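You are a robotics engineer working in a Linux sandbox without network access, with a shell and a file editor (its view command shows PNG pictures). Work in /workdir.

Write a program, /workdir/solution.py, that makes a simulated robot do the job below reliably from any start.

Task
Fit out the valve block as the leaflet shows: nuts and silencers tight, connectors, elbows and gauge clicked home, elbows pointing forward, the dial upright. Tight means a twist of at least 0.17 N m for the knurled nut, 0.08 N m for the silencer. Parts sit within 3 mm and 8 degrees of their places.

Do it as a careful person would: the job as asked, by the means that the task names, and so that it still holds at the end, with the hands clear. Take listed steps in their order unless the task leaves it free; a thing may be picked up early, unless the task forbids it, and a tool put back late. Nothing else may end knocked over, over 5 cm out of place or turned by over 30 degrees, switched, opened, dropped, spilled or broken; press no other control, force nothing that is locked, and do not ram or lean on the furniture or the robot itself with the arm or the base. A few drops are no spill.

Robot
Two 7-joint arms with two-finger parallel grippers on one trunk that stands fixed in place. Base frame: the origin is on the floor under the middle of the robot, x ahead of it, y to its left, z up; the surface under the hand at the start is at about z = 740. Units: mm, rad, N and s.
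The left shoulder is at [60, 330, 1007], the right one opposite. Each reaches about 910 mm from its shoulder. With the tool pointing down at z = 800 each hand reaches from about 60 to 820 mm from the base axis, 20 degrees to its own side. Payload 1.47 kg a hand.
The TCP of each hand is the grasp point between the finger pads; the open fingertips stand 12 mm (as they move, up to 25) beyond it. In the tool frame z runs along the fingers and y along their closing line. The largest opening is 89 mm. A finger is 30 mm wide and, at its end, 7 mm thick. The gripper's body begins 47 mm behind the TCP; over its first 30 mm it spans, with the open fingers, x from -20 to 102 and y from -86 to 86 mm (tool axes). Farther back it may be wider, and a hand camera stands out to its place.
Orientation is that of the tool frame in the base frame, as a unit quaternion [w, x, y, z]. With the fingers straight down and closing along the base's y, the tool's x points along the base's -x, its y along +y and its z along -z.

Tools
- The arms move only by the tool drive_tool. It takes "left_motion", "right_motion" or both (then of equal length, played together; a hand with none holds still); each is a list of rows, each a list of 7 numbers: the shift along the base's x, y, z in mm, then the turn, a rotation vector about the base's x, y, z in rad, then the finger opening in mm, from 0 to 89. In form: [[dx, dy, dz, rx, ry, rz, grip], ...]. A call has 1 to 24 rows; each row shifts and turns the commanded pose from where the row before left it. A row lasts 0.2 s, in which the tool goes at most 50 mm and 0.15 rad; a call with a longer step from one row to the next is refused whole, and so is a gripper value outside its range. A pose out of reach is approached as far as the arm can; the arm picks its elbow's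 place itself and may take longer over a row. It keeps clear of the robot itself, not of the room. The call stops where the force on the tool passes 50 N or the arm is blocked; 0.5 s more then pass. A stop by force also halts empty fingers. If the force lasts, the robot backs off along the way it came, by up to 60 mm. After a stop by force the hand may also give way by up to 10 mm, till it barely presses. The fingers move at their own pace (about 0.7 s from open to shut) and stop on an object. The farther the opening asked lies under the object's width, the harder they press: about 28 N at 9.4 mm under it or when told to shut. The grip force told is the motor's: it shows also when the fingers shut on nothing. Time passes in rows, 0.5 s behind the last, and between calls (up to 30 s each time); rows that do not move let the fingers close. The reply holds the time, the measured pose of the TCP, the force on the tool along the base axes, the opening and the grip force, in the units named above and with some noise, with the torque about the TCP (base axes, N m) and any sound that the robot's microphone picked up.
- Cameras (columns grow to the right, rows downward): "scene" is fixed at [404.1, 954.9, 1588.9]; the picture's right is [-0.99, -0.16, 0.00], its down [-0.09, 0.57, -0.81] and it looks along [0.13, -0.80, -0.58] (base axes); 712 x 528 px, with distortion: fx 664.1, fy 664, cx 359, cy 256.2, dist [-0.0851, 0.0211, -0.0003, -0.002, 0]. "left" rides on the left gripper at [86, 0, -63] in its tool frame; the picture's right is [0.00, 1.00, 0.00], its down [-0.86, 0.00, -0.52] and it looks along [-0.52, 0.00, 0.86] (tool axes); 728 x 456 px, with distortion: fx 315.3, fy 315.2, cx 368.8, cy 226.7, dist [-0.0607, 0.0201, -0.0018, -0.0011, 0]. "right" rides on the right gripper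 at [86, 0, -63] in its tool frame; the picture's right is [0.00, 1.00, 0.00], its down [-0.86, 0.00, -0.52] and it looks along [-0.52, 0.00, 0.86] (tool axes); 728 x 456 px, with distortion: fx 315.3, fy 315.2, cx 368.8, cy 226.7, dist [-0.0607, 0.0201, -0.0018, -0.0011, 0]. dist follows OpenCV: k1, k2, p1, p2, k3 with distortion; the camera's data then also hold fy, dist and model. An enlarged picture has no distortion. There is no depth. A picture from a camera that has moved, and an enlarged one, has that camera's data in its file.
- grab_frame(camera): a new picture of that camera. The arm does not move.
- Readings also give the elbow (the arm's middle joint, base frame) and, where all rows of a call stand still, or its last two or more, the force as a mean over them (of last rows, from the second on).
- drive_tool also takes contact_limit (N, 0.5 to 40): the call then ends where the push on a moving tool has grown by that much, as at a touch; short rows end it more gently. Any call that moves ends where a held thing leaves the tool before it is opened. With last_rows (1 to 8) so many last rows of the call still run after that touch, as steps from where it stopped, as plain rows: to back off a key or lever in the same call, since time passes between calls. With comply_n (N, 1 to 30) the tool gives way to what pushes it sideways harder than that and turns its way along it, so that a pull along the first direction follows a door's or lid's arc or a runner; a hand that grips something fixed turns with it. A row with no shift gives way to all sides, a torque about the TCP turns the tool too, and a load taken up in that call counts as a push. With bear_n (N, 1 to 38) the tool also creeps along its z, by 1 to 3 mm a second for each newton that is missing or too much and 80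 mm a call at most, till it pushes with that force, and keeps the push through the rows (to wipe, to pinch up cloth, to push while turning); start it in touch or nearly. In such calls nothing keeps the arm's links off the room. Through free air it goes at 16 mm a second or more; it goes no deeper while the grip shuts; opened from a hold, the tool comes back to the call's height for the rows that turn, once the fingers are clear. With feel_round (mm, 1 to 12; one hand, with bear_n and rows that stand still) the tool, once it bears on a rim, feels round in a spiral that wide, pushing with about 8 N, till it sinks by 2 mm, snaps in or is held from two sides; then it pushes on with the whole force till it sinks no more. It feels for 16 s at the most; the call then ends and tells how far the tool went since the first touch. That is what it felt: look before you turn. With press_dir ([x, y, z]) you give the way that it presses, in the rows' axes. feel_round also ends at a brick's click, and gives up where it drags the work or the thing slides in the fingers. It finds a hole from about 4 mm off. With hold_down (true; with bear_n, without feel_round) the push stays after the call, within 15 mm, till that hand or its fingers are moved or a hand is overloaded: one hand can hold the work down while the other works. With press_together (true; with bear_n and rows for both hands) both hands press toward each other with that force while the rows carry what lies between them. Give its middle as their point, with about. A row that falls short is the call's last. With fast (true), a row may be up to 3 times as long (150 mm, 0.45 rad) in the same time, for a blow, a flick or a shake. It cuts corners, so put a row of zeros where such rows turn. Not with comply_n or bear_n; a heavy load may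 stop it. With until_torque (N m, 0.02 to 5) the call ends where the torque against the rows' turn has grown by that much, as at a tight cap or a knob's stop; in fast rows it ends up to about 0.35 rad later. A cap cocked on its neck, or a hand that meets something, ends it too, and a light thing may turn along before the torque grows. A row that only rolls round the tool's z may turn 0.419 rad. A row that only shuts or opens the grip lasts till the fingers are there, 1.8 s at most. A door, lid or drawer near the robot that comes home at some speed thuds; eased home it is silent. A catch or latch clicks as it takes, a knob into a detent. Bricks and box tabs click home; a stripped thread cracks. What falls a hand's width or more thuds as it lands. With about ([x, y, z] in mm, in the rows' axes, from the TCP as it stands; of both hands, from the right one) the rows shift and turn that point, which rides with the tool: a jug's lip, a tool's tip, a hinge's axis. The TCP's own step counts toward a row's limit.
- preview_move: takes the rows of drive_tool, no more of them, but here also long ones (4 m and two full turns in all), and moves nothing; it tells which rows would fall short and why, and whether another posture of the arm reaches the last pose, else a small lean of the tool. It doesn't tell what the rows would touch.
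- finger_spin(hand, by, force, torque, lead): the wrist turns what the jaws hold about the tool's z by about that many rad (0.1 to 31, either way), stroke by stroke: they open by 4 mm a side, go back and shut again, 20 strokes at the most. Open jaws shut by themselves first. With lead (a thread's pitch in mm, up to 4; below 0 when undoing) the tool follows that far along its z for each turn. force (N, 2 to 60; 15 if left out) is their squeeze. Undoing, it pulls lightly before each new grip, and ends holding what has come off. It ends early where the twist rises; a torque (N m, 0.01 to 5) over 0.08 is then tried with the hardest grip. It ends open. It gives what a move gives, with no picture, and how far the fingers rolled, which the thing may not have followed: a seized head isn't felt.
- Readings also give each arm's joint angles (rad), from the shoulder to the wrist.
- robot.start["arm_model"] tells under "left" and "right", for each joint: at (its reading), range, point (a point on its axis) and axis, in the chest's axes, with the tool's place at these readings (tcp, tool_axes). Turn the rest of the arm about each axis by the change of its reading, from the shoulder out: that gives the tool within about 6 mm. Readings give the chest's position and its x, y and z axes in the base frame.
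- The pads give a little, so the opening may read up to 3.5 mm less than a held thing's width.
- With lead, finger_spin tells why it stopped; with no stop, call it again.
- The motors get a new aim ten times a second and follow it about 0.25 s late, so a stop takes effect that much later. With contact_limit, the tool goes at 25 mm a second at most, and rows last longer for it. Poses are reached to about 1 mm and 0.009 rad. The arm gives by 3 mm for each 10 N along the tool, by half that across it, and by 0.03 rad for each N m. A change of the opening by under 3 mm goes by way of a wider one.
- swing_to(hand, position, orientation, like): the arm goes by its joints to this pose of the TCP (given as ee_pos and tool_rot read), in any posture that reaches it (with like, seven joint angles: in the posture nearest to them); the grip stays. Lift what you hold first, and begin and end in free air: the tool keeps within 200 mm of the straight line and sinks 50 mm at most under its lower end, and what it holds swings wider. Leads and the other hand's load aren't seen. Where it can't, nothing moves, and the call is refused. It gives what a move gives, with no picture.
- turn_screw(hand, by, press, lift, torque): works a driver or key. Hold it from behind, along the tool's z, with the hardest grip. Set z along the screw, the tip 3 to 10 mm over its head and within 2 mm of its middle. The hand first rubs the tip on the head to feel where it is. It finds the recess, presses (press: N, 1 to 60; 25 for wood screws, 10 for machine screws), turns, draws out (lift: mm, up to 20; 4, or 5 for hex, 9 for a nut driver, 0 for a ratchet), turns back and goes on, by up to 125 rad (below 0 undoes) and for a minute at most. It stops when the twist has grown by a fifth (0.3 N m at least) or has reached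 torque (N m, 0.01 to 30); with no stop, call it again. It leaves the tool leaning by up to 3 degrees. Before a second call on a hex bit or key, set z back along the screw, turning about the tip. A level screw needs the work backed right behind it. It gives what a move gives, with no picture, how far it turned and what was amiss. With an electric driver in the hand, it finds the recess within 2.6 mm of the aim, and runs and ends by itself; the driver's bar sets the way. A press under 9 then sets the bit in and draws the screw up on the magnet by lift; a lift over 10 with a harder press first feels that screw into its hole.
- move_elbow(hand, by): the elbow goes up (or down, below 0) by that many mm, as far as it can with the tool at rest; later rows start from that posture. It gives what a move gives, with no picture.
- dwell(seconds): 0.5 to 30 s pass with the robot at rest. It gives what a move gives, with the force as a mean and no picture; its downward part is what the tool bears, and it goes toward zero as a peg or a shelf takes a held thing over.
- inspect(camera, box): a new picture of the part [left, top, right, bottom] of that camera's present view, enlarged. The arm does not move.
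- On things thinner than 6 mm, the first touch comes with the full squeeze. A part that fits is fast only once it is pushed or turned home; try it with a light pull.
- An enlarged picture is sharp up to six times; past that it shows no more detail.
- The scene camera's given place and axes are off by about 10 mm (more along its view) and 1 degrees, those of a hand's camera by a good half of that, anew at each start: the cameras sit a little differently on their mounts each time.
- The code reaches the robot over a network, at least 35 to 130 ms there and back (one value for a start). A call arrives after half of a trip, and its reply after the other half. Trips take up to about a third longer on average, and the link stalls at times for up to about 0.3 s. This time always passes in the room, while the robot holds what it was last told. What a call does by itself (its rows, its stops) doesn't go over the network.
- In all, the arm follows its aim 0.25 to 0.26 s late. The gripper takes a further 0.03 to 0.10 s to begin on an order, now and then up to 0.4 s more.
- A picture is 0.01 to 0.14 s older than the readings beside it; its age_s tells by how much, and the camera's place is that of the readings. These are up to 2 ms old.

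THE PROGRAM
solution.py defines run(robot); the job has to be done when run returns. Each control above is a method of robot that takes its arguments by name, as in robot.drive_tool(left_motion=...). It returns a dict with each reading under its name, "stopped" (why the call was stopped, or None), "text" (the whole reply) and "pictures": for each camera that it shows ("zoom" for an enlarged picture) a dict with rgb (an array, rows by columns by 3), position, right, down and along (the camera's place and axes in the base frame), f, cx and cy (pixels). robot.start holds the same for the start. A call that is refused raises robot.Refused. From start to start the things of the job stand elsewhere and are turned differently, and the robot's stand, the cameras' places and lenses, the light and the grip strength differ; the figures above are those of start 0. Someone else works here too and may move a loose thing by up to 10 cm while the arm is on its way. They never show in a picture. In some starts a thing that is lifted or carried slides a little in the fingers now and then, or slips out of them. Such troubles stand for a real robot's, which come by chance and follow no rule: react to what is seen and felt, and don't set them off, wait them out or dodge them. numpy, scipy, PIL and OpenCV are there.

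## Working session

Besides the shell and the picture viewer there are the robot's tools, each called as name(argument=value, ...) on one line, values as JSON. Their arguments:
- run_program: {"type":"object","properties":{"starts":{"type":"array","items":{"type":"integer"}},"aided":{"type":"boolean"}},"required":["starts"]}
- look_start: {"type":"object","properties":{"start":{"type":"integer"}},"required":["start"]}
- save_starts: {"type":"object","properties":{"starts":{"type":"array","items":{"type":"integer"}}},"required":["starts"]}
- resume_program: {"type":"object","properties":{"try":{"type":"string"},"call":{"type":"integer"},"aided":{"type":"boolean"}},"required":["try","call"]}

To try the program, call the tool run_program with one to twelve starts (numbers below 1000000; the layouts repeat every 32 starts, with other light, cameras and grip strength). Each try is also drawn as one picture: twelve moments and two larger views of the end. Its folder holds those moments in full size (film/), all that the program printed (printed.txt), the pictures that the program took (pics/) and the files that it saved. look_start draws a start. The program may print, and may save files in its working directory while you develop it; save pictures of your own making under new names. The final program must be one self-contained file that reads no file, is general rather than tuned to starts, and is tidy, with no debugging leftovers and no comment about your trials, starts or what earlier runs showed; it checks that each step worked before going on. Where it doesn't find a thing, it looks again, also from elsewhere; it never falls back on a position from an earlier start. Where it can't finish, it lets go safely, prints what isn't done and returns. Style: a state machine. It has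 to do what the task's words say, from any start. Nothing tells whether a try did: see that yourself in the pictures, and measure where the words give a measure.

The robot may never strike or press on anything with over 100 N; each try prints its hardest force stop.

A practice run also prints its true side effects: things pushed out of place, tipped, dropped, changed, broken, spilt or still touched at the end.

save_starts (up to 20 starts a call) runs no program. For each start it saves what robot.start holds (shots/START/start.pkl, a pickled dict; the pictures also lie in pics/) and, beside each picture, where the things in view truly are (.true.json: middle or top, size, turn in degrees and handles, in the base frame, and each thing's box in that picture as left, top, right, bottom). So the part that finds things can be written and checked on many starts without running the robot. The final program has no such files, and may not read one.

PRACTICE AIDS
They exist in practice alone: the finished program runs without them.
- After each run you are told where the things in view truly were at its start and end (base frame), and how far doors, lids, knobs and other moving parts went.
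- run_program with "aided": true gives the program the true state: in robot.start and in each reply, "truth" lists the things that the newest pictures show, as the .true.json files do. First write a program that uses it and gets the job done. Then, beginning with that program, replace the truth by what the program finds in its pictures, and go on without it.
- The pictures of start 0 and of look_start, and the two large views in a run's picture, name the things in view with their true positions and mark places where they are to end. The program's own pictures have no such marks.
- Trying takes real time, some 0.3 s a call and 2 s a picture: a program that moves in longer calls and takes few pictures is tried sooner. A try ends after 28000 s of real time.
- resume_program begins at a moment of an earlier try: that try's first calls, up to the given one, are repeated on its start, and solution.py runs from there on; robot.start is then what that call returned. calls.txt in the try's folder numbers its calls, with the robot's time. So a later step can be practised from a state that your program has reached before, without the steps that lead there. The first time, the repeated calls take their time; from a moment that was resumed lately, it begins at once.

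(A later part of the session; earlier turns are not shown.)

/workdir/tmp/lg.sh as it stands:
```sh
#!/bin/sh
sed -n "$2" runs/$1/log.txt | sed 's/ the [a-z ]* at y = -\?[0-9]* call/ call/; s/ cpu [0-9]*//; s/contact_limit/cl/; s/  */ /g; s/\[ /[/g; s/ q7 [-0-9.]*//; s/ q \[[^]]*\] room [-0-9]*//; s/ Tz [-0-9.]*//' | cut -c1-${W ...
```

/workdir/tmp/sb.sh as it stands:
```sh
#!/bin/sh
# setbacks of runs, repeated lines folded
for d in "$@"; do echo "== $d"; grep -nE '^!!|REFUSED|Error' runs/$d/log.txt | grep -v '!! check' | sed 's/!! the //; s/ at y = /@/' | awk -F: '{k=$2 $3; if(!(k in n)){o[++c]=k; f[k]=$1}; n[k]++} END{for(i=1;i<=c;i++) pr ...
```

run_program(starts=[0,1,3,8,9,11,12,13])

```text
start 0: the program ran to its end; ended at 3123 s after 1898 calls; force stops 1, the hardest at 57 N; side effects: none; picture: runs/019_start0/film.png
truly, at the start (base frame, mm): solenoid coil middle [550.0, 242.0, 757.0], turned 46.0 degrees; solenoid coil middle [751.0, -59.0, 757.0], turned -166.0 degrees; solenoid coil middle [550.0, 76.0, 761.0], turned 97.0 degrees; solenoid coil middle [586.0, 0.0, 757.0], turned 10.0 degrees; knurled nut middle [594.0, -444.0, 750.0], turned -141.0 degrees; coil connector middle [596.0, -253.0, 754.0], turned 47.0 degrees; blue elbow middle [447.0, 88.0, 747.0], turned -148.0 degrees; knurled nut middle [451.0, -415.0, 746.0], turned 151.0 degrees; coil connector middle [513.0, -442.0, 758.0], turned -109.0 degrees; red elbow middle [456.0, -313.0, 747.0], turned -25.0 degrees; knurled nut middle [754.0, -494.0, 746.0], turned -137.0 degrees; coil connector middle [829.0, -420.0, 754.0], turned 65.0 degrees; blue elbow middle [734.0, 88.0, 754.0], turned 0.0 degrees; knurled nut middle [615.0, -508.0, 746.0], turned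 -115.0 degrees; coil connector middle [484.0, -505.0, 754.0], turned -135.0 degrees; red elbow middle [451.0, -259.0, 747.0], turned -93.0 degrees
truly, at the end (base frame, mm): solenoid coil middle [524.0, -214.0, 777.0], turned 30.0 degrees; solenoid coil middle [756.0, -5.0, 757.0], turned -157.0 degrees; solenoid coil middle [550.0, 76.0, 761.0], turned 97.0 degrees; solenoid coil middle [502.0, -25.0, 777.0], turned -12.0 degrees; knurled nut middle [594.0, -444.0, 750.0], turned -141.0 degrees; coil connector middle [596.0, -253.0, 754.0], turned 47.0 degrees; blue elbow middle [447.0, 88.0, 747.0], turned -148.0 degrees; knurled nut middle [451.0, -415.0, 746.0], turned 151.0 degrees; coil connector middle [513.0, -442.0, 758.0], turned -109.0 degrees; red elbow middle [456.0, -313.0, 747.0], turned -25.0 degrees; knurled nut middle [754.0, -494.0, 746.0], turned -137.0 degrees; coil connector middle [829.0, -420.0, 754.0], turned 65.0 degrees; blue elbow middle [587.0, -26.0, 747.0], turned -178.0 degrees; knurled nut middle [615.0, -508.0, 746.0], turned -115.0 degrees; coil connector middle [484.0, -505.0, 754.0], turned -135.0 degrees; red elbow middle [451.0, -259.0, 747.0], turned -93.0 degrees
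t 3123 cpu 211 calls 1898 effort {'silencer130': 24, 'silencer-130': 17, 'coil81': 24, 'coil27': 24, 'coil-27': 24, 'coil-81': 24, 'blue elbow81': 25, 'red elbow27': 24, 'blue elbow-27': 24, 'red elbow-81': 24, 'gauge130': 6} left ['silencer at y = 130', 'coil at y = 81', 'coil at y = 27', 'coil at y = -27', 'coil at y = -81', 'nut at y = 81', 'nut at y = 27', 'nut at y = -27', 'nut at y = -81', 'connector at y = 81', 'connector at y = 27', 'connector at y = -27', 'connector at y = -81', 'blue elbow at y = 81', 'red elbow at y = 27', 'blue elbow at y = -27', 'red elbow at y = -81']

start 1: the program ran to its end; ended at 1349 s after 547 calls; force stops 1, the hardest at 50 N; side effects: vi silencer0 on the floor; picture: runs/019_start1/film.png
truly, at the start (base frame, mm): solenoid coil middle [317.0, 65.0, 757.0], turned 149.0 degrees; solenoid coil middle [469.0, 280.0, 757.0], turned 180.0 degrees; solenoid coil middle [447.0, -39.0, 757.0], turned -13.0 degrees; solenoid coil middle [406.0, 155.0, 761.0], turned -98.0 degrees; knurled nut middle [456.0, -141.0, 746.0], turned -123.0 degrees; coil connector middle [530.0, -381.0, 758.0], turned 164.0 degrees; blue elbow middle [346.0, -380.0, 747.0], turned -141.0 degrees; knurled nut middle [570.0, -446.0, 750.0], turned 78.0 degrees; coil connector middle [660.0, -509.0, 754.0], turned -26.0 degrees; red elbow middle [298.0, -303.0, 747.0], turned 126.0 degrees; knurled nut middle [650.0, -77.0, 746.0], turned -177.0 degrees; coil connector middle [426.0, -272.0, 754.0], turned 4.0 degrees; blue elbow middle [619.0, -22.0, 747.0], turned -49.0 degrees; knurled nut middle [440.0, -213.0, 746.0], turned 171.0 degrees; coil connector middle [639.0, -347.0, 754.0], turned -16.0 degrees; red elbow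 middle [522.0, -297.0, 765.0], turned 161.0 degrees
truly, at the end (base frame, mm): solenoid coil middle [317.0, 65.0, 757.0], turned 149.0 degrees; solenoid coil middle [469.0, 280.0, 757.0], turned 180.0 degrees; solenoid coil middle [368.0, -168.0, 777.0], turned -12.0 degrees; solenoid coil middle [406.0, 155.0, 761.0], turned -98.0 degrees; knurled nut middle [456.0, -141.0, 746.0], turned -123.0 degrees; coil connector middle [530.0, -381.0, 758.0], turned 164.0 degrees; blue elbow middle [346.0, -380.0, 747.0], turned -141.0 degrees; knurled nut middle [570.0, -446.0, 750.0], turned 78.0 degrees; coil connector middle [660.0, -509.0, 754.0], turned -26.0 degrees; red elbow middle [298.0, -303.0, 747.0], turned 126.0 degrees; knurled nut middle [650.0, -77.0, 746.0], turned -177.0 degrees; coil connector middle [426.0, -272.0, 754.0], turned 4.0 degrees; blue elbow middle [619.0, -22.0, 747.0], turned -49.0 degrees; knurled nut middle [440.0, -213.0, 746.0], turned 171.0 degrees; coil connector middle [639.0, -347.0, 754.0], turned -16.0 degrees; red elbow middle [522.0, -297.0, 765.0], turned 161.0 degrees
t 1348 cpu 653 calls 547 effort {'silencer130': 24, 'silencer-130': 25, 'coil81': 24, 'coil27': 24, 'coil-27': 24, 'coil-81': 24, 'blue elbow81': 24, 'red elbow27': 24, 'blue elbow-27': 24, 'red elbow-81': 24, 'gauge130': 24, '': 32} left ['silencer at y = 130', 'silencer at y = -130', 'coil at y = 81', 'coil at y = 27', 'coil at y = -27', 'coil at y = -81', 'nut at y = 81', 'nut at y = 27', 'nut at y = -27', 'nut at y = -81', 'connector at y = 81', 'connector at y = 27', 'connector at y = -27', 'connector at y = -81', 'blue elbow at y = 81', 'red elbow at y = 27', 'blue elbow at y = -27', 'red elbow at y = -81', 'gauge at y = 130']

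start 3: the program ran to its end; ended at 2136 s after 993 calls; force stops 0; side effects: none; picture: runs/019_start3/film.png
truly, at the start (base frame, mm): solenoid coil middle [596.0, -15.0, 757.0], turned 157.0 degrees; solenoid coil middle [720.0, 177.0, 761.0], turned -99.0 degrees; solenoid coil middle [735.0, -16.0, 757.0], turned -1.0 degrees; solenoid coil middle [631.0, 247.0, 761.0], turned -117.0 degrees; knurled nut middle [473.0, -292.0, 746.0], turned -172.0 degrees; coil connector middle [738.0, -197.0, 754.0], turned -171.0 degrees; blue elbow middle [555.0, -331.0, 751.0], turned -109.0 degrees; knurled nut middle [658.0, -387.0, 750.0], turned 130.0 degrees; coil connector middle [434.0, -427.0, 754.0], turned 124.0 degrees; red elbow middle [587.0, -137.0, 747.0], turned 112.0 degrees; knurled nut middle [802.0, -387.0, 746.0], turned 91.0 degrees; coil connector middle [582.0, -365.0, 758.0], turned 3.0 degrees; blue elbow middle [525.0, -377.0, 752.0], turned -168.0 degrees; knurled nut middle [435.0, -139.0, 746.0], turned 16.0 degrees; coil connector middle [797.0, -189.0, 754.0], turned -99.0 degrees; red elbow middle [524.0, -175.0, 764.0], turned 139.0 degrees
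truly, at the end (base frame, mm): solenoid coil middle [685.0, -9.0, 787.0], turned -90.0 degrees; solenoid coil middle [685.0, -63.0, 787.0], turned -90.0 degrees; solenoid coil middle [685.0, -117.0, 787.0], turned -91.0 degrees; solenoid coil middle [518.0, 27.0, 777.0], turned -150.0 degrees; knurled nut middle [698.0, -9.0, 817.0], turned 86.0 degrees; coil connector middle [738.0, -197.0, 754.0], turned -171.0 degrees; blue elbow middle [555.0, -331.0, 751.0], turned -109.0 degrees; knurled nut middle [658.0, -387.0, 750.0], turned 130.0 degrees; coil connector middle [434.0, -427.0, 754.0], turned 124.0 degrees; red elbow middle [587.0, -137.0, 747.0], turned 112.0 degrees; knurled nut middle [520.0, -68.0, 766.0], turned 107.0 degrees; coil connector middle [582.0, -365.0, 758.0], turned 3.0 degrees; blue elbow middle [525.0, -377.0, 752.0], turned -168.0 degrees; knurled nut middle [698.0, -63.0, 810.0], turned -2.0 degrees; coil connector middle [520.0, -112.0, 774.0], turned -120.0 degrees; red elbow middle [524.0, -175.0, 764.0], turned 139.0 degrees
t 2136 cpu 427 calls 993 effort {'silencer130': 24, 'silencer-130': 5, 'coil81': 8, 'coil-27': 14, 'coil-81': 24, 'nut81': 24, 'nut27': 8, 'nut-27': 24, 'connector81': 25, 'connector27': 24, 'connector-27': 24, 'blue elbow81': 24, 'red elbow27': 24, 'blue elbow-27': 24, 'red elbow-81': 24, 'gauge130': 24} left ['silencer at y = 130', 'coil at y = -81', 'nut at y = 81', 'nut at y = -27', 'nut at y = -81', 'connector at y = 81', 'connector at y = 27', 'connector at y = -27', 'connector at y = -81', 'blue elbow at y = 81', 'red elbow at y = 27', 'blue elbow at y = -27', 'red elbow at y = -81', 'gauge at y = 130']

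start 8: the program ran to its end; ended at 1332 s after 483 calls; force stops 0; side effects: none; picture: runs/019_start8/film.png
truly, at the start (base frame, mm): solenoid coil middle [540.0, -245.0, 757.0], turned 172.0 degrees; solenoid coil middle [492.0, 47.0, 761.0], turned 178.0 degrees; solenoid coil middle [544.0, 194.0, 757.0], turned 87.0 degrees; solenoid coil middle [705.0, -70.0, 757.0], turned 121.0 degrees; knurled nut middle [700.0, -285.0, 746.0], turned -58.0 degrees; coil connector middle [394.0, -480.0, 754.0], turned 63.0 degrees; blue elbow middle [396.0, -3.0, 747.0], turned 75.0 degrees; knurled nut middle [386.0, -368.0, 746.0], turned -124.0 degrees; coil connector middle [701.0, -334.0, 754.0], turned 114.0 degrees; red elbow middle [397.0, -85.0, 747.0], turned -166.0 degrees; knurled nut middle [622.0, -498.0, 750.0], turned -114.0 degrees; coil connector middle [537.0, -344.0, 754.0], turned 48.0 degrees; blue elbow middle [403.0, -294.0, 747.0], turned 178.0 degrees; knurled nut middle [548.0, -105.0, 746.0], turned 121.0 degrees; coil connector middle [490.0, -554.0, 754.0], turned -131.0 degrees; red elbow middle [578.0, 8.0, 752.0], turned -150.0 degrees
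truly, at the end (base frame, mm): solenoid coil middle [540.0, -245.0, 757.0], turned 172.0 degrees; solenoid coil middle [492.0, 47.0, 761.0], turned 178.0 degrees; solenoid coil middle [544.0, 194.0, 757.0], turned 87.0 degrees; solenoid coil middle [458.0, -172.0, 777.0], turned -104.0 degrees; knurled nut middle [700.0, -285.0, 746.0], turned -58.0 degrees; coil connector middle [394.0, -480.0, 754.0], turned 63.0 degrees; blue elbow middle [396.0, -3.0, 747.0], turned 75.0 degrees; knurled nut middle [386.0, -368.0, 746.0], turned -124.0 degrees; coil connector middle [701.0, -334.0, 754.0], turned 114.0 degrees; red elbow middle [397.0, -85.0, 747.0], turned -166.0 degrees; knurled nut middle [622.0, -498.0, 750.0], turned -114.0 degrees; coil connector middle [537.0, -344.0, 754.0], turned 48.0 degrees; blue elbow middle [403.0, -294.0, 747.0], turned 178.0 degrees; knurled nut middle [548.0, -105.0, 746.0], turned 121.0 degrees; coil connector middle [490.0, -554.0, 754.0], turned -131.0 degrees; red elbow middle [578.0, 8.0, 752.0], turned -146.0 degrees
t 1332 cpu 587 calls 483 effort {'silencer130': 25, 'silencer-130': 25, 'coil81': 24, 'coil27': 24, 'coil-27': 24, 'coil-81': 24, 'blue elbow81': 24, 'red elbow27': 24, 'blue elbow-27': 24, 'red elbow-81': 24, 'gauge130': 24, '': 33} left ['silencer at y = 130', 'silencer at y = -130', 'coil at y = 81', 'coil at y = 27', 'coil at y = -27', 'coil at y = -81', 'nut at y = 81', 'nut at y = 27', 'nut at y = -27', 'nut at y = -81', 'connector at y = 81', 'connector at y = 27', 'connector at y = -27', 'connector at y = -81', 'blue elbow at y = 81', 'red elbow at y = 27', 'blue elbow at y = -27', 'red elbow at y = -81', 'gauge at y = 130']

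start 9: the program ran to its end; ended at 2367 s after 1043 calls; force stops 2, the hardest at 50 N; side effects: none; picture: runs/019_start9/film.png
truly, at the start (base frame, mm): solenoid coil middle [338.0, -98.0, 757.0], turned -2.0 degrees; solenoid coil middle [341.0, 48.0, 757.0], turned -171.0 degrees; solenoid coil middle [568.0, 104.0, 761.0], turned -127.0 degrees; solenoid coil middle [712.0, 209.0, 757.0], turned 69.0 degrees; knurled nut middle [485.0, -293.0, 746.0], turned 35.0 degrees; coil connector middle [591.0, -434.0, 758.0], turned 127.0 degrees; blue elbow middle [501.0, 150.0, 753.0], turned 92.0 degrees; knurled nut middle [340.0, -397.0, 746.0], turned 169.0 degrees; coil connector middle [720.0, -448.0, 754.0], turned 138.0 degrees; red elbow middle [384.0, -355.0, 757.0], turned -2.0 degrees; knurled nut middle [639.0, -125.0, 746.0], turned -141.0 degrees; coil connector middle [465.0, -501.0, 754.0], turned 123.0 degrees; blue elbow middle [381.0, 138.0, 747.0], turned -75.0 degrees; knurled nut middle [420.0, -425.0, 750.0], turned -54.0 degrees; coil connector middle [528.0, -376.0, 758.0], turned -31.0 degrees; red elbow middle [483.0, -152.0, 747.0], turned -96.0 degrees
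truly, at the end (base frame, mm): solenoid coil middle [584.0, -113.0, 787.0], turned -89.0 degrees; solenoid coil middle [585.0, -59.0, 787.0], turned -91.0 degrees; solenoid coil middle [568.0, 104.0, 761.0], turned -127.0 degrees; solenoid coil middle [712.0, 209.0, 757.0], turned 69.0 degrees; knurled nut middle [598.0, -113.0, 810.0], turned 27.0 degrees; coil connector middle [591.0, -434.0, 758.0], turned 127.0 degrees; blue elbow middle [412.0, -117.0, 767.0], turned 59.0 degrees; knurled nut middle [340.0, -397.0, 746.0], turned 169.0 degrees; coil connector middle [569.0, -59.0, 797.0], turned 178.0 degrees; red elbow middle [384.0, -355.0, 757.0], turned -2.0 degrees; knurled nut middle [598.0, -59.0, 810.0], turned -166.0 degrees; coil connector middle [465.0, -501.0, 754.0], turned 123.0 degrees; blue elbow middle [381.0, 138.0, 747.0], turned -75.0 degrees; knurled nut middle [420.0, -425.0, 750.0], turned -54.0 degrees; coil connector middle [567.0, -113.0, 797.0], turned 0.0 degrees; red elbow middle [483.0, -152.0, 747.0], turned -96.0 degrees
t 2367 cpu 164 calls 1043 effort {'silencer130': 12, 'silencer-130': 7, 'coil81': 5, 'coil-27': 24, 'coil-81': 24, 'nut81': 11, 'nut27': 4, 'connector81': 5, 'connector27': 5, 'blue elbow81': 25, 'red elbow27': 24, 'blue elbow-27': 24, 'red elbow-81': 24, 'gauge130': 31} left ['coil at y = -27', 'coil at y = -81', 'nut at y = -27', 'nut at y = -81', 'connector at y = -27', 'connector at y = -81', 'blue elbow at y = 81', 'red elbow at y = 27', 'blue elbow at y = -27', 'red elbow at y = -81', 'gauge at y = 130']

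start 11: the program ran to its end; ended at 1249 s after 390 calls; force stops 1, the hardest at 63 N; side effects: none; picture: runs/019_start11/film.png
truly, at the start (base frame, mm): solenoid coil middle [703.0, 173.0, 757.0], turned 101.0 degrees; solenoid coil middle [484.0, 39.0, 757.0], turned -93.0 degrees; solenoid coil middle [588.0, 272.0, 757.0], turned -85.0 degrees; solenoid coil middle [688.0, 67.0, 757.0], turned -31.0 degrees; knurled nut middle [354.0, -197.0, 746.0], turned -118.0 degrees; coil connector middle [720.0, -347.0, 754.0], turned -145.0 degrees; blue elbow middle [655.0, -2.0, 747.0], turned -165.0 degrees; knurled nut middle [719.0, -256.0, 746.0], turned 33.0 degrees; coil connector middle [339.0, -262.0, 754.0], turned -176.0 degrees; red elbow middle [364.0, 70.0, 747.0], turned -29.0 degrees; knurled nut middle [485.0, -343.0, 750.0], turned -64.0 degrees; coil connector middle [699.0, -142.0, 754.0], turned -73.0 degrees; blue elbow middle [403.0, -294.0, 757.0], turned -7.0 degrees; knurled nut middle [448.0, -468.0, 746.0], turned -180.0 degrees; coil connector middle [660.0, -70.0, 754.0], turned -143.0 degrees; red elbow middle [502.0, -453.0, 747.0], turned 174.0 degrees
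truly, at the end (base frame, mm): solenoid coil middle [703.0, 173.0, 757.0], turned 101.0 degrees; solenoid coil middle [484.0, 39.0, 757.0], turned -93.0 degrees; solenoid coil middle [588.0, 272.0, 757.0], turned -85.0 degrees; solenoid coil middle [688.0, 67.0, 757.0], turned -31.0 degrees; knurled nut middle [354.0, -197.0, 746.0], turned -118.0 degrees; coil connector middle [720.0, -347.0, 754.0], turned -145.0 degrees; blue elbow middle [655.0, -2.0, 747.0], turned -165.0 degrees; knurled nut middle [719.0, -256.0, 746.0], turned 33.0 degrees; coil connector middle [339.0, -262.0, 754.0], turned -176.0 degrees; red elbow middle [364.0, 70.0, 747.0], turned -29.0 degrees; knurled nut middle [485.0, -343.0, 750.0], turned -64.0 degrees; coil connector middle [699.0, -142.0, 754.0], turned -73.0 degrees; blue elbow middle [403.0, -294.0, 757.0], turned -7.0 degrees; knurled nut middle [448.0, -468.0, 746.0], turned -180.0 degrees; coil connector middle [660.0, -70.0, 754.0], turned -143.0 degrees; red elbow middle [502.0, -453.0, 747.0], turned 174.0 degrees
t 1250 cpu 737 calls 390 effort {'silencer130': 25, 'silencer-130': 25, 'coil81': 24, 'coil27': 24, 'coil-27': 24, 'coil-81': 24, 'blue elbow81': 24, 'red elbow27': 24, 'blue elbow-27': 24, 'red elbow-81': 24, 'gauge130': 24, '': 33} left ['silencer at y = 130', 'silencer at y = -130', 'coil at y = 81', 'coil at y = 27', 'coil at y = -27', 'coil at y = -81', 'nut at y = 81', 'nut at y = 27', 'nut at y = -27', 'nut at y = -81', 'connector at y = 81', 'connector at y = 27', 'connector at y = -27', 'connector at y = -81', 'blue elbow at y = 81', 'red elbow at y = 27', 'blue elbow at y = -27', 'red elbow at y = -81', 'gauge at y = 130']

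start 12: the program ran to its end; ended at 2149 s after 1158 calls; force stops 0; side effects: none; picture: runs/019_start12/film.png
truly, at the start (base frame, mm): solenoid coil middle [522.0, 138.0, 761.0], turned -129.0 degrees; solenoid coil middle [437.0, -21.0, 757.0], turned -68.0 degrees; solenoid coil middle [588.0, -16.0, 757.0], turned 26.0 degrees; solenoid coil middle [771.0, -204.0, 757.0], turned 8.0 degrees; knurled nut middle [603.0, -374.0, 750.0], turned -50.0 degrees; coil connector middle [780.0, -345.0, 754.0], turned -114.0 degrees; blue elbow middle [743.0, -68.0, 747.0], turned -58.0 degrees; knurled nut middle [650.0, -450.0, 750.0], turned -135.0 degrees; coil connector middle [577.0, -126.0, 754.0], turned -131.0 degrees; red elbow middle [482.0, -133.0, 747.0], turned -163.0 degrees; knurled nut middle [871.0, -416.0, 746.0], turned -51.0 degrees; coil connector middle [645.0, -385.0, 758.0], turned -81.0 degrees; blue elbow middle [540.0, -323.0, 747.0], turned -90.0 degrees; knurled nut middle [604.0, -196.0, 746.0], turned 95.0 degrees; coil connector middle [802.0, -265.0, 754.0], turned 62.0 degrees; red elbow middle [600.0, -280.0, 747.0], turned 95.0 degrees
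truly, at the end (base frame, mm): solenoid coil middle [522.0, 138.0, 761.0], turned -129.0 degrees; solenoid coil middle [685.0, -58.0, 787.0], turned -90.0 degrees; solenoid coil middle [685.0, -113.0, 787.0], turned -90.0 degrees; solenoid coil middle [685.0, -167.0, 787.0], turned -91.0 degrees; knurled nut middle [603.0, -374.0, 750.0], turned -50.0 degrees; coil connector middle [668.0, -166.0, 797.0], turned -91.0 degrees; blue elbow middle [743.0, -68.0, 747.0], turned -58.0 degrees; knurled nut middle [650.0, -450.0, 750.0], turned -135.0 degrees; coil connector middle [577.0, -126.0, 754.0], turned -131.0 degrees; red elbow middle [524.0, -169.0, 767.0], turned 180.0 degrees; knurled nut middle [871.0, -416.0, 746.0], turned -51.0 degrees; coil connector middle [668.0, -58.0, 797.0], turned -91.0 degrees; blue elbow middle [540.0, -323.0, 747.0], turned -90.0 degrees; knurled nut middle [698.0, -59.0, 818.0], turned -20.0 degrees; coil connector middle [669.0, -112.0, 797.0], turned 0.0 degrees; red elbow middle [516.0, -80.0, 767.0], turned 119.0 degrees
t 2149 cpu 298 calls 1158 effort {'silencer130': 7, 'silencer-130': 24, 'coil81': 3, 'coil27': 6, 'coil-27': 7, 'coil-81': 24, 'nut81': 25, 'nut27': 24, 'nut-27': 24, 'connector81': 3, 'blue elbow81': 24, 'red elbow27': 24, 'blue elbow-27': 24, 'red elbow-81': 24, 'gauge130': 7} left ['silencer at y = -130', 'coil at y = -81', 'nut at y = 81', 'nut at y = 27', 'nut at y = -27', 'nut at y = -81', 'connector at y = -81', 'blue elbow at y = 81', 'red elbow at y = 27', 'blue elbow at y = -27', 'red elbow at y = -81']

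start 13: the program ran to its end; ended at 1313 s after 488 calls; force stops 0; side effects: none; picture: runs/019_start13/film.png
truly, at the start (base frame, mm): solenoid coil middle [407.0, 130.0, 757.0], turned 111.0 degrees; solenoid coil middle [804.0, 134.0, 757.0], turned 32.0 degrees; solenoid coil middle [662.0, 89.0, 761.0], turned -94.0 degrees; solenoid coil middle [530.0, -159.0, 757.0], turned -71.0 degrees; knurled nut middle [395.0, -478.0, 746.0], turned -74.0 degrees; coil connector middle [431.0, -357.0, 754.0], turned -24.0 degrees; blue elbow middle [722.0, -223.0, 747.0], turned 156.0 degrees; knurled nut middle [395.0, -415.0, 746.0], turned -7.0 degrees; coil connector middle [681.0, -317.0, 754.0], turned 34.0 degrees; red elbow middle [399.0, -64.0, 747.0], turned 109.0 degrees; knurled nut middle [736.0, -531.0, 746.0], turned 2.0 degrees; coil connector middle [402.0, -275.0, 754.0], turned 44.0 degrees; blue elbow middle [664.0, 133.0, 751.0], turned -175.0 degrees; knurled nut middle [540.0, -249.0, 746.0], turned -161.0 degrees; coil connector middle [520.0, -379.0, 758.0], turned -64.0 degrees; red elbow middle [533.0, -28.0, 747.0], turned -95.0 degrees
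truly, at the end (base frame, mm): solenoid coil middle [407.0, 130.0, 757.0], turned 111.0 degrees; solenoid coil middle [473.0, -79.0, 777.0], turned 30.0 degrees; solenoid coil middle [662.0, 89.0, 761.0], turned -94.0 degrees; solenoid coil middle [530.0, -159.0, 757.0], turned -71.0 degrees; knurled nut middle [395.0, -478.0, 746.0], turned -74.0 degrees; coil connector middle [431.0, -357.0, 754.0], turned -24.0 degrees; blue elbow middle [722.0, -223.0, 747.0], turned 156.0 degrees; knurled nut middle [395.0, -415.0, 746.0], turned -7.0 degrees; coil connector middle [681.0, -317.0, 754.0], turned 34.0 degrees; red elbow middle [399.0, -64.0, 747.0], turned 109.0 degrees; knurled nut middle [736.0, -531.0, 746.0], turned 2.0 degrees; coil connector middle [402.0, -275.0, 754.0], turned 44.0 degrees; blue elbow middle [664.0, 133.0, 751.0], turned -175.0 degrees; knurled nut middle [540.0, -249.0, 746.0], turned -161.0 degrees; coil connector middle [520.0, -379.0, 758.0], turned -64.0 degrees; red elbow middle [533.0, -28.0, 747.0], turned -95.0 degrees
t 1313 cpu 647 calls 488 effort {'silencer130': 25, 'silencer-130': 24, 'coil81': 25, 'coil27': 24, 'coil-27': 24, 'coil-81': 24, 'blue elbow81': 24, 'red elbow27': 24, 'blue elbow-27': 24, 'red elbow-81': 24, 'gauge130': 24, '': 33} left ['silencer at y = 130', 'silencer at y = -130', 'coil at y = 81', 'coil at y = 27', 'coil at y = -27', 'coil at y = -81', 'nut at y = 81', 'nut at y = 27', 'nut at y = -27', 'nut at y = -81', 'connector at y = 81', 'connector at y = 27', 'connector at y = -27', 'connector at y = -81', 'blue elbow at y = 81', 'red elbow at y = 27', 'blue elbow at y = -27', 'red elbow at y = -81', 'gauge at y = 130']
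```

```bash
cd /workdir; N=5 tmp/sb.sh 019_start0 019_start1 019_start11 019_start13; L=$(grep -n '^!!' runs/019_start0/log.txt | head -1 | cut -d: -f1); sed -n "$((L-14)),$((L+3))p" runs/019_start0/log.txt | sed 's/  */ /g; s/ Tz [-0-9.]*//' | cut -c1-190
```

```text
== 019_start0
114 silencer@130 the right arm does not reach x9
177 silencer@130 the left arm does not reach x3
216 silencer@130 the part does not lie as it did 
225 silencer@130 the part is not where it was 
323 silencer@-130 the right arm does not reach x8
== 019_start1
61 silencer@130 the right arm does not reach x5
103 silencer@130 the right arm was stopped (right hand) 
115 silencer@130 the part is not where it was x4
148 silencer@130 the left arm does not reach x2
188 silencer@130 the fingers did not close on the part as they should 
== 019_start11
85 silencer@130 the right arm does not reach 
135 silencer@-130 the right arm does not reach x4
205 silencer@-130 the right arm was stopped (right hand) 
215 silencer@-130 no free way for the right arm x8
279 coil@81 no free way for the right arm x12
== 019_start13
64 silencer@130 the part does not lie as it did 
68 silencer@130 the right arm was stopped (right hand) 
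80 silencer@130 the part is not where it was 
128 silencer@130 the right arm does not reach x3
239 silencer@-130 the right arm does not reach x12
 74 drive r t131 [-143.9 -84.4 96.6] F [-0.6 0.2 0. ] w 30.40 q [ 0.3 0.2 -0. 2.2 0. 0.8 -0.7] room 98 
 75 swing r t132 [-148.5 -91. 73.4] F [0.3 0.6 0.4] w 30.40 q [ 0.2 0.2 -0. 2.2 0. 0.8 -0.7] room 98 
 76 swing r t133 [-149.3 -90.7 57.8] F [ 0.2 -0.5 0.2] w 30.40 q [-0.2 0.2 0.5 2.2 -0.2 0.7 -0.6] room 72 
 pic 77 r eye [-102. -29. 117.] at [-149. -91. 6.]
 fit silencer 1 0.96 0.58 [-0.16 -0.3 0.08] [-0. -0. 1.33]
 78 swing r t134 [-149.4 -90.9 57.7] F [0.1 0.5 0.4] w 30.40 q [-0.7 0.4 0.9 2.2 -0.4 0.8 -0.4] room 39 
# grasp the silencer at y = 130 call 78 cpu 29
 79 drive r {'contact_limit': 5} t136 [-149.4 -89.6 30.4] F [ 0.9 -0.4 1.2] w 30.40 q [-0.6 0.4 0.9 2.2 -0.5 0.7 -0.4] room 43 
 80 drive r t137 [-149.4 -89.6 30.4] F [ 0.1 0.9 -0.4] w 17.90 q [-0.6 0.4 0.9 2.2 -0.5 0.7 -0.4] room 43 
# carry the silencer at y = 130 call 80 cpu 29
 81 drive r {'contact_limit': 15} t138 [-149.3 -90.3 44.7] rel [-177.95 -221.19 4.54] F [ 0.3 0.6 -0.5] w 17.90 q [-0.7 0.4 0.9 2.2 -0.5 0.7 -0.4] room 46 
 82 swing r t139 [-149.6 -91.2 97.1] rel [-178.24 -222.1 56.94] F [ 0.9 -0.9 0.8] w 17.90 q [-0.8 0.2 1. 2.2 -0.3 0.9 -0.5] room 40 
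 83 swing r t142 [ 26.7 121.3 134.9] rel [ 0.43 -8.38 94.8 ] F [-0.3 0. -0.2] w 17.90 q [ 0.4 0.9 0. 0.8 -0. 1.3 -0.6] room 157 
 84 swing r t144 [ 26.3 121.5 95.4] rel [-2.1 -9.12 55.27] F [-0.3 0.1 -0.4] w 17.90 q [ 0.4 1.1 0. 0.7 -0. 1.4 -0.6] room 157 
!! the silencer at y = 130: the right arm does not reach
# recover the silencer at y = 130 call 84 cpu 29
 85 drive r t146 [ 26.2 121.3 94.3] rel [-2.2 -9.31 54.17] F [-0.4 0.6 -0.2] w 17.90 q [ 0.4 1.1 0. 0.7 -0. 1.4 -0.6] room 157 
# carry the silencer at y = 130 call 85 cpu 29
```

```bash
cd /workdir && ls src tmp runs && cat src/i_chain.py
```

```text
runs:
002_start1
003_start1
004_start0
005_start0
005_start3
005_start4
006_start0
007_start0
007_start1
008_start1
009_start1
010_start1
011_start1
012_start2
013_start0
013_start1
013_start10
013_start11
013_start2
013_start3
013_start4
013_start5
013_start6
013_start7
013_start8
013_start9
014_start0
015_start0
015_start4
015_start6
015_start8
016_start10
016_start2
016_start4
016_start5
016_start6
016_start7
017_start5
018_start10
018_start2
018_start4
018_start5
018_start6
018_start7
019_start0
019_start1
019_start11
019_start12
019_start13
019_start3
019_start8
019_start9

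src:
a_head.py
b_shape.py
c_models.py
c_parts.py
c_zkinds.py
d_hand.py
e_view.py
f_colour.py
g_edges.py
h_calib.py
h_layout.py
i_chain.py
j_room.py
k_arm.py
l_find.py
l_world.py
m_pilot.py
n_plan.py
o_scout.py
p_job.py
xdev.py

tmp:
Fs.pkl
S.pkl
a.py
all.sh
arm.py
ba.py
blk.pkl
cal0.pkl
cal1.pkl
core0.py
crops.py
det.py
e1.py
ed.py
em.py
fb.py
found0.pkl
found10.pkl
found11.pkl
found2.pkl
found3.pkl
found4.pkl
found5.pkl
found6.pkl
found7.pkl
found8.pkl
found9.pkl
fp.py
fp2.py
layout.pkl
left0.png
left1.png
lg.sh
lib.py
m.png
m0.pkl
m2.png
mon.sh
o1
o2
pall.sh
plan.py
plot.py
prep.py
right0.png
right1.png
sb.sh
scene0.png
scene1.png
show.py
stats.py
t1.py
t2.py
t3.py
t4.py
t5.py
t6.py
t7.py
v.py
z.py
# -------------------------------------------------------------------------------- kinematics

# Balls that cover the right arm's links: link, place from the shoulder with all joints at 0, radius.
ARM_BALLS = np.array([(1, 0, 85, 0, 62), (1, 0, 75, 70, 55), (1, 0, 30, 140, 55), (2, 0, 0, 200, 55),
                      (2, 52.5, 5, 293, 62), (3, 52.5, -75, 293, 55), (3, 20, -65, 350, 52),
                      (3, -10, -25, 400, 52), (4, -25, 0, 470, 48), (4, -25, -45, 530, 38),
                      (4, -25, -80, 580, 35), (4, -25, -72, 635, 42), (5, -25, 5, 635, 50),
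                      (5, -101, 0, 635, 46), (5, -101, 0, 690, 42)])


class Chain:
    """The seven joints of an arm. Its methods take many postures or poses at a time."""

    def __init__(self, model, chest, side):
        self.limits = np.array(model["range"]) + (0.1, -0.1)
        self.limits[3, 0], self.limits[4] = 0.7, (-1.9, 1.9)
        self.set_joints(unit(np.array(model["axis"])) @ chest[:3, :3].T, apply(chest, model["point"]))
        undo = self.links(-np.array([model["at"]]))[0]
        tool = frame(Rotation.from_matrix(np.array(model["tool_axes"]).T).as_matrix(), model["tcp"])
        self.tool = undo[6] @ chest @ tool
        self.set_joints(np.einsum("jab,jb->ja", undo[:, :3, :3], self.axes),
                        np.einsum("jab,jb->ja", undo[:, :3, :3], self.points) + undo[:, :3, 3])
        self.shoulder = self.points[1]
        self.ball_places = self.shoulder + ARM_BALLS[:, 1:4] * (1, -side, 1)

    def set_joints(self, axes, points):
        self.axes, self.points = axes, points
        self.twists = np.zeros((7, 4, 4))
        self.twists[:, :3, :3] = np.cross(np.eye(3), axes[:, None])
        self.twists[:, :3, 3] = np.cross(points, axes)

    def links(self, joints):
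        """How each link is moved from where it lies with all joints at 0."""
        angles = joints[..., None, None]
        moved = np.eye(4) + np.sin(angles) * self.twists + (1 - np.cos(angles)) * (self.twists @ self.twists)
        for k in range(1, 7):
            moved[:, k] = moved[:, k - 1] @ moved[:, k]
        return moved

    def tool_poses(self, joints):
        return self.links(joints)[:, 6] @ self.tool

    def balls(self, joints):
        moved = self.links(joints)[:, ARM_BALLS[:, 0].astype(int)]
        return np.einsum("nkab,kb->nka", moved[..., :3, :3], self.ball_places) + moved[..., :3, 3]

    def solve(self, poses, swivel=0.0, start=None):
        """Postures for poses of the tool, with the third joint at swivel or as in a start, and which of them exist."""
        free = [0, 1, 3, 4, 5]
        outward = poses[:, :3, 3] - 200 * poses[:, :3, 2] - self.shoulder
        joints = np.tile([0.0, 0.0, swivel, 2.0, 0.0, 1.0, 0.0], (len(poses), 1))
        joints[:, 0] = np.arctan2(outward[:, 1], outward[:, 0]) * self.axes[0, 2] - swivel
        if start is not None:
            joints[:] = start
        for _ in range(18):
            links = self.links(joints)
            tools = links[:, 6] @ self.tool
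            errors = np.hstack([(poses[:, :3, 3] - tools[:, :3, 3]) / 300, poses[:, :3, 2] - tools[:, :3, 2]])
            links = links[:, free]
            axes = np.einsum("njab,jb->nja", links[..., :3, :3], self.axes[free])
            points = np.einsum("njab,jb->nja", links[..., :3, :3], self.points[free]) + links[..., :3, 3]
            slopes = np.concatenate([np.cross(axes, tools[:, None, :3, 3] - points) / 300,
                                     np.cross(axes, tools[:, None, :3, 2])], 2)
            steps = np.linalg.solve(slopes @ slopes.transpose(0, 2, 1) + 2e-3 * np.eye(5), slopes @ errors[..., None])
            joints[:, free] += steps[..., 0] / np.maximum(1, np.abs(steps).max(1) / 0.5)
            joints = np.clip(joints, *self.limits.T)
        roll = np.einsum("nab,na->nb", tools[:, :3, :2], poses[:, :3, 0])
        joints[:, 6] = np.arctan2(roll[:, 1], roll[:, 0]) * np.sign(self.axes[6] @ self.tool[:3, 2])
        return joints, (norm(errors) < 0.004) & (np.abs(joints[:, 6]) < self.limits[6, 1])
```

```bash
cd /workdir && cat src/k_arm.py src/j_room.py
```

```text
# ---------------------------------------------------------------------------------- the arms

MIDDLE_OF_REACH = (570, -140)       # the search for the block begins round this point of the base frame


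class Setback(Exception):
    """A step did not work out, and the state machine has to take stock."""


class Arm:
    """One arm: what it last reported, what it was last told, and its plain moves."""

    def __init__(self, robot, hand):
        self.robot, self.hand = robot, hand
        self.side = 1 if hand == "left" else -1
        self.lens, self.tint = robot.start["pictures"][hand], None
        self.heard, self.grip = "", WIDEST
        self.note(robot.start)
        self.camera = inverse(self.reading) @ camera_pose(self.lens)
        self.set_stand(inverse(shift(*MIDDLE_OF_REACH, BLOCK_OVER_FLOOR)), HERE)

    def set_stand(self, base, mount, drift=(0, 0, 0)):
        """Sets the robot's base frame, how the camera sits against its given pose, and how the tool's readings are off."""
        self.base, self.mount, self.origin = base, mount, base @ shift(*drift)
        self.aim, start = self.pose, self.robot.start
        chest = frame(np.array(start["chest axes"]).T, start["chest position"])
        self.chain = Chain(start["arm_model"][self.hand], base @ chest, self.side)

    @property
    def pose(self):
        return self.origin @ self.reading

    def note(self, reply):
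        """Takes in a reply. Gives why the call was stopped, or None."""
        w, x, y, z = reply[self.hand + "_tool_rot"]
        self.reading = frame(Rotation.from_quat([x, y, z, w]).as_matrix(), reply[self.hand + "_ee_pos"])
        self.joints = np.array(reply[self.hand + "_joint angles"])
        self.opening = reply[self.hand + "_width"]
        self.heard += " ".join(re.findall(r"heard: .*", reply.get("text", "")))
        return reply.get("stopped")

    def rows(self, steps, **options):
        """Plays rows of a shift and a turn, with the grip as last set. Gives why they were stopped, or None."""
        for done in range(0, len(steps), 24):
            batch = np.array(steps[done:done + 24])
            motion = np.c_[(batch.reshape(-1, 3) @ self.base[:3, :3]).reshape(-1, 6), np.full(len(batch), self.grip)]
            stopped = self.note(self.robot.drive_tool(**{self.hand + "_motion": motion.tolist()}, **options))
            for step in batch:
                self.aim = nudge(self.aim, step, self.aim[:3, 3])
            if stopped or "bear_n" in options:
                self.aim = self.pose
            if stopped:
                return stopped
        return None

    def rest(self, count, **options):
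        return self.rows(np.zeros((count, 6)), **options)

    def bearing(self, force):
        """The options with which rows bear straight down."""
        return {"bear_n": force, "press_dir": (-Z @ self.base[:3, :3]).tolist()}

        self.grip = min(opening, WIDEST)
        return self.rest(1)

    def drive(self, poses, stride, **options):
        """Goes straight to a pose, or from pose to pose, in rows no longer than stride."""
        steps, stops = [], [self.aim, *np.reshape(poses, (-1, 4, 4))]
        for start, end in zip(stops, stops[1:]):
            way = np.concatenate([end[:3, 3] - start[:3, 3], turn_of(end @ inverse(start))])
            count = int(max(norm(way[:3]) / stride, norm(way[3:]) / 0.145)) + 1
            steps += [way / count] * count
        return self.rows(steps, **options)

    def spin(self, angle, torque):
        """Screws on what stands between the fingers. Gives the robot's report."""
        reply = self.robot.finger_spin(hand=self.hand, by=angle, force=15, torque=torque, lead=1.0)
        self.note(reply)
        self.aim, self.grip = self.pose, self.opening
        return reply["text"]

    def swing(self, pose, joints, splits=2):
        """Goes to a pose by the joints; by halves, and at last in rows, where the robot refuses."""
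        told = inverse(self.origin) @ pose
        x, y, z, w = Rotation.from_matrix(told[:3, :3]).as_quat().tolist()
        try:
            stopped = self.note(self.robot.swing_to(hand=self.hand, position=told[:3, 3].tolist(),
                                                    orientation=[w, x, y, z], like=joints.tolist()))
        except self.robot.Refused:
            if splits and np.abs(joints - self.joints).max() > 0.3:
                middle = (self.joints + joints) / 2
                self.swing(self.chain.tool_poses(middle[None])[0], middle, splits - 1)
                self.swing(pose, joints, splits - 1)
                return
            stopped = self.drive(pose, 5, contact_limit=10)
        self.aim = self.pose if stopped else pose
        if stopped:
            raise Setback(f"the {self.hand} arm was {stopped}")

    def picture(self, target, span):
        """An enlarged picture, about span mm high, round a point."""
        size = np.array(self.lens["rgb"].shape[1::-1])
        seen = apply(inverse(self.pose @ self.camera @ self.mount), target)
        half = size * np.clip(span * self.lens["f"] / seen[2] / size[1], 1 / 6, 1) / 2
        middle = np.clip(seen[:2] / seen[2] * self.lens["f"] + (self.lens["cx"], self.lens["cy"]), half, size - half)
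        reply = self.robot.inspect(camera=self.hand, box=[*(middle - half).tolist(), *(middle + half).tolist()])
        return View(reply["pictures"]["zoom"], self)

    def first_picture(self):
        """The start picture, rid of its distortion."""
        f, cx, cy = (self.lens[key] for key in ("f", "cx", "cy"))
        matrix = np.array([[f, 0, cx], [0, f, cy], [0, 0, 1]], float)
        rgb = cv2.undistort(self.lens["rgb"], matrix, np.array(self.lens.get("dist", np.zeros(5)), float))
        return View({**self.lens, "rgb": rgb}, self)


# --------------------------------------------------------------------------------- obstacles

class Relief:
    """The height of whatever stands on the bench, over a square round a point."""

    def __init__(self, items, centre, radius, cell, floor=BENCH_Z):
        self.cell, self.corner = cell, np.asarray(centre[:2], float) - radius
        size = int(2 * radius / cell) + 1
        self.heights = np.full((size, size), floor, np.float32)
        self.grown = {0: self.heights}
        for shape, pose in items:
            for solid in shape.solids:
                self.add(solid, pose)

    def plus(self, items):
        """A new relief with more things on it."""
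        relief = copy.copy(self)
        relief.heights = self.heights.copy()
        relief.grown = {0: relief.heights}
        for shape, pose in items:
            for solid in shape.solids:
                relief.add(solid, pose)
        return relief

    def add(self, solid, pose):
        cells = (apply(pose, solid.corners)[:, :2] - self.corner) / self.cell
        low = np.maximum(np.floor(cells.min(0)), 0).astype(int)
        high = np.minimum(np.ceil(cells.max(0)) + 1, len(self.heights)).astype(int)
        if (high <= low).any():
            return
        planes = (solid.planes @ inverse(pose)).astype(np.float32)
        xs, ys = (np.float32(self.corner[k] + self.cell * np.arange(low[k], high[k])) for k in (0, 1))
        slack = 0.35 * self.cell * norm(planes[:, :2]) - planes[:, 3]
        rise = np.where(np.abs(planes[:, 2]) < 1e-4, 1e-4, planes[:, 2])
        levels = (slack - planes[:, 0] * xs[:, None, None] - planes[:, 1] * ys[:, None]) / rise
        top, bottom = levels[..., rise > 0].min(2), levels[..., rise < 0].max(2)
        patch = self.heights[low[0]:high[0], low[1]:high[1]]
        np.maximum(patch, np.where(top >= bottom, top, -999), out=patch)

    def at(self, points, margin=0):
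        """The greatest height within a margin to the side of each point."""
        if margin not in self.grown:
            reach = np.arange(-int(margin / self.cell), int(margin / self.cell) + 1) * self.cell
            kernel = (np.hypot(*np.meshgrid(reach, reach)) <= margin + 0.01).astype(np.uint8)
            self.grown[margin] = cv2.dilate(self.heights, kernel)
        cells = np.clip((points[..., :2] - self.corner) / self.cell + 0.5, 0, len(self.heights) - 1).astype(np.int32)
        return self.grown[margin][cells[..., 0], cells[..., 1]]

    def clears(self, points, margin, over):
        """For rows of points: whether all of a row stand clear of the relief."""
        return (points[..., 2] - self.at(points, margin)).min(-1) >= over


def spread_out(poses, points):
    """The same points at each of many poses."""
    return np.float32(points) @ np.float32(poses[:, :3, :3]).transpose(0, 2, 1) + np.float32(poses[:, None, :3, 3])


def distance_to(items, points):
    """About how far points, in an array of any shape, lie from the nearest of some items."""
    flat = points.reshape(-1, 3)
    return np.min([shape.distances(apply(inverse(pose), flat)).min(0) for shape, pose in items], 0).reshape(
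        points.shape[:-1])
```

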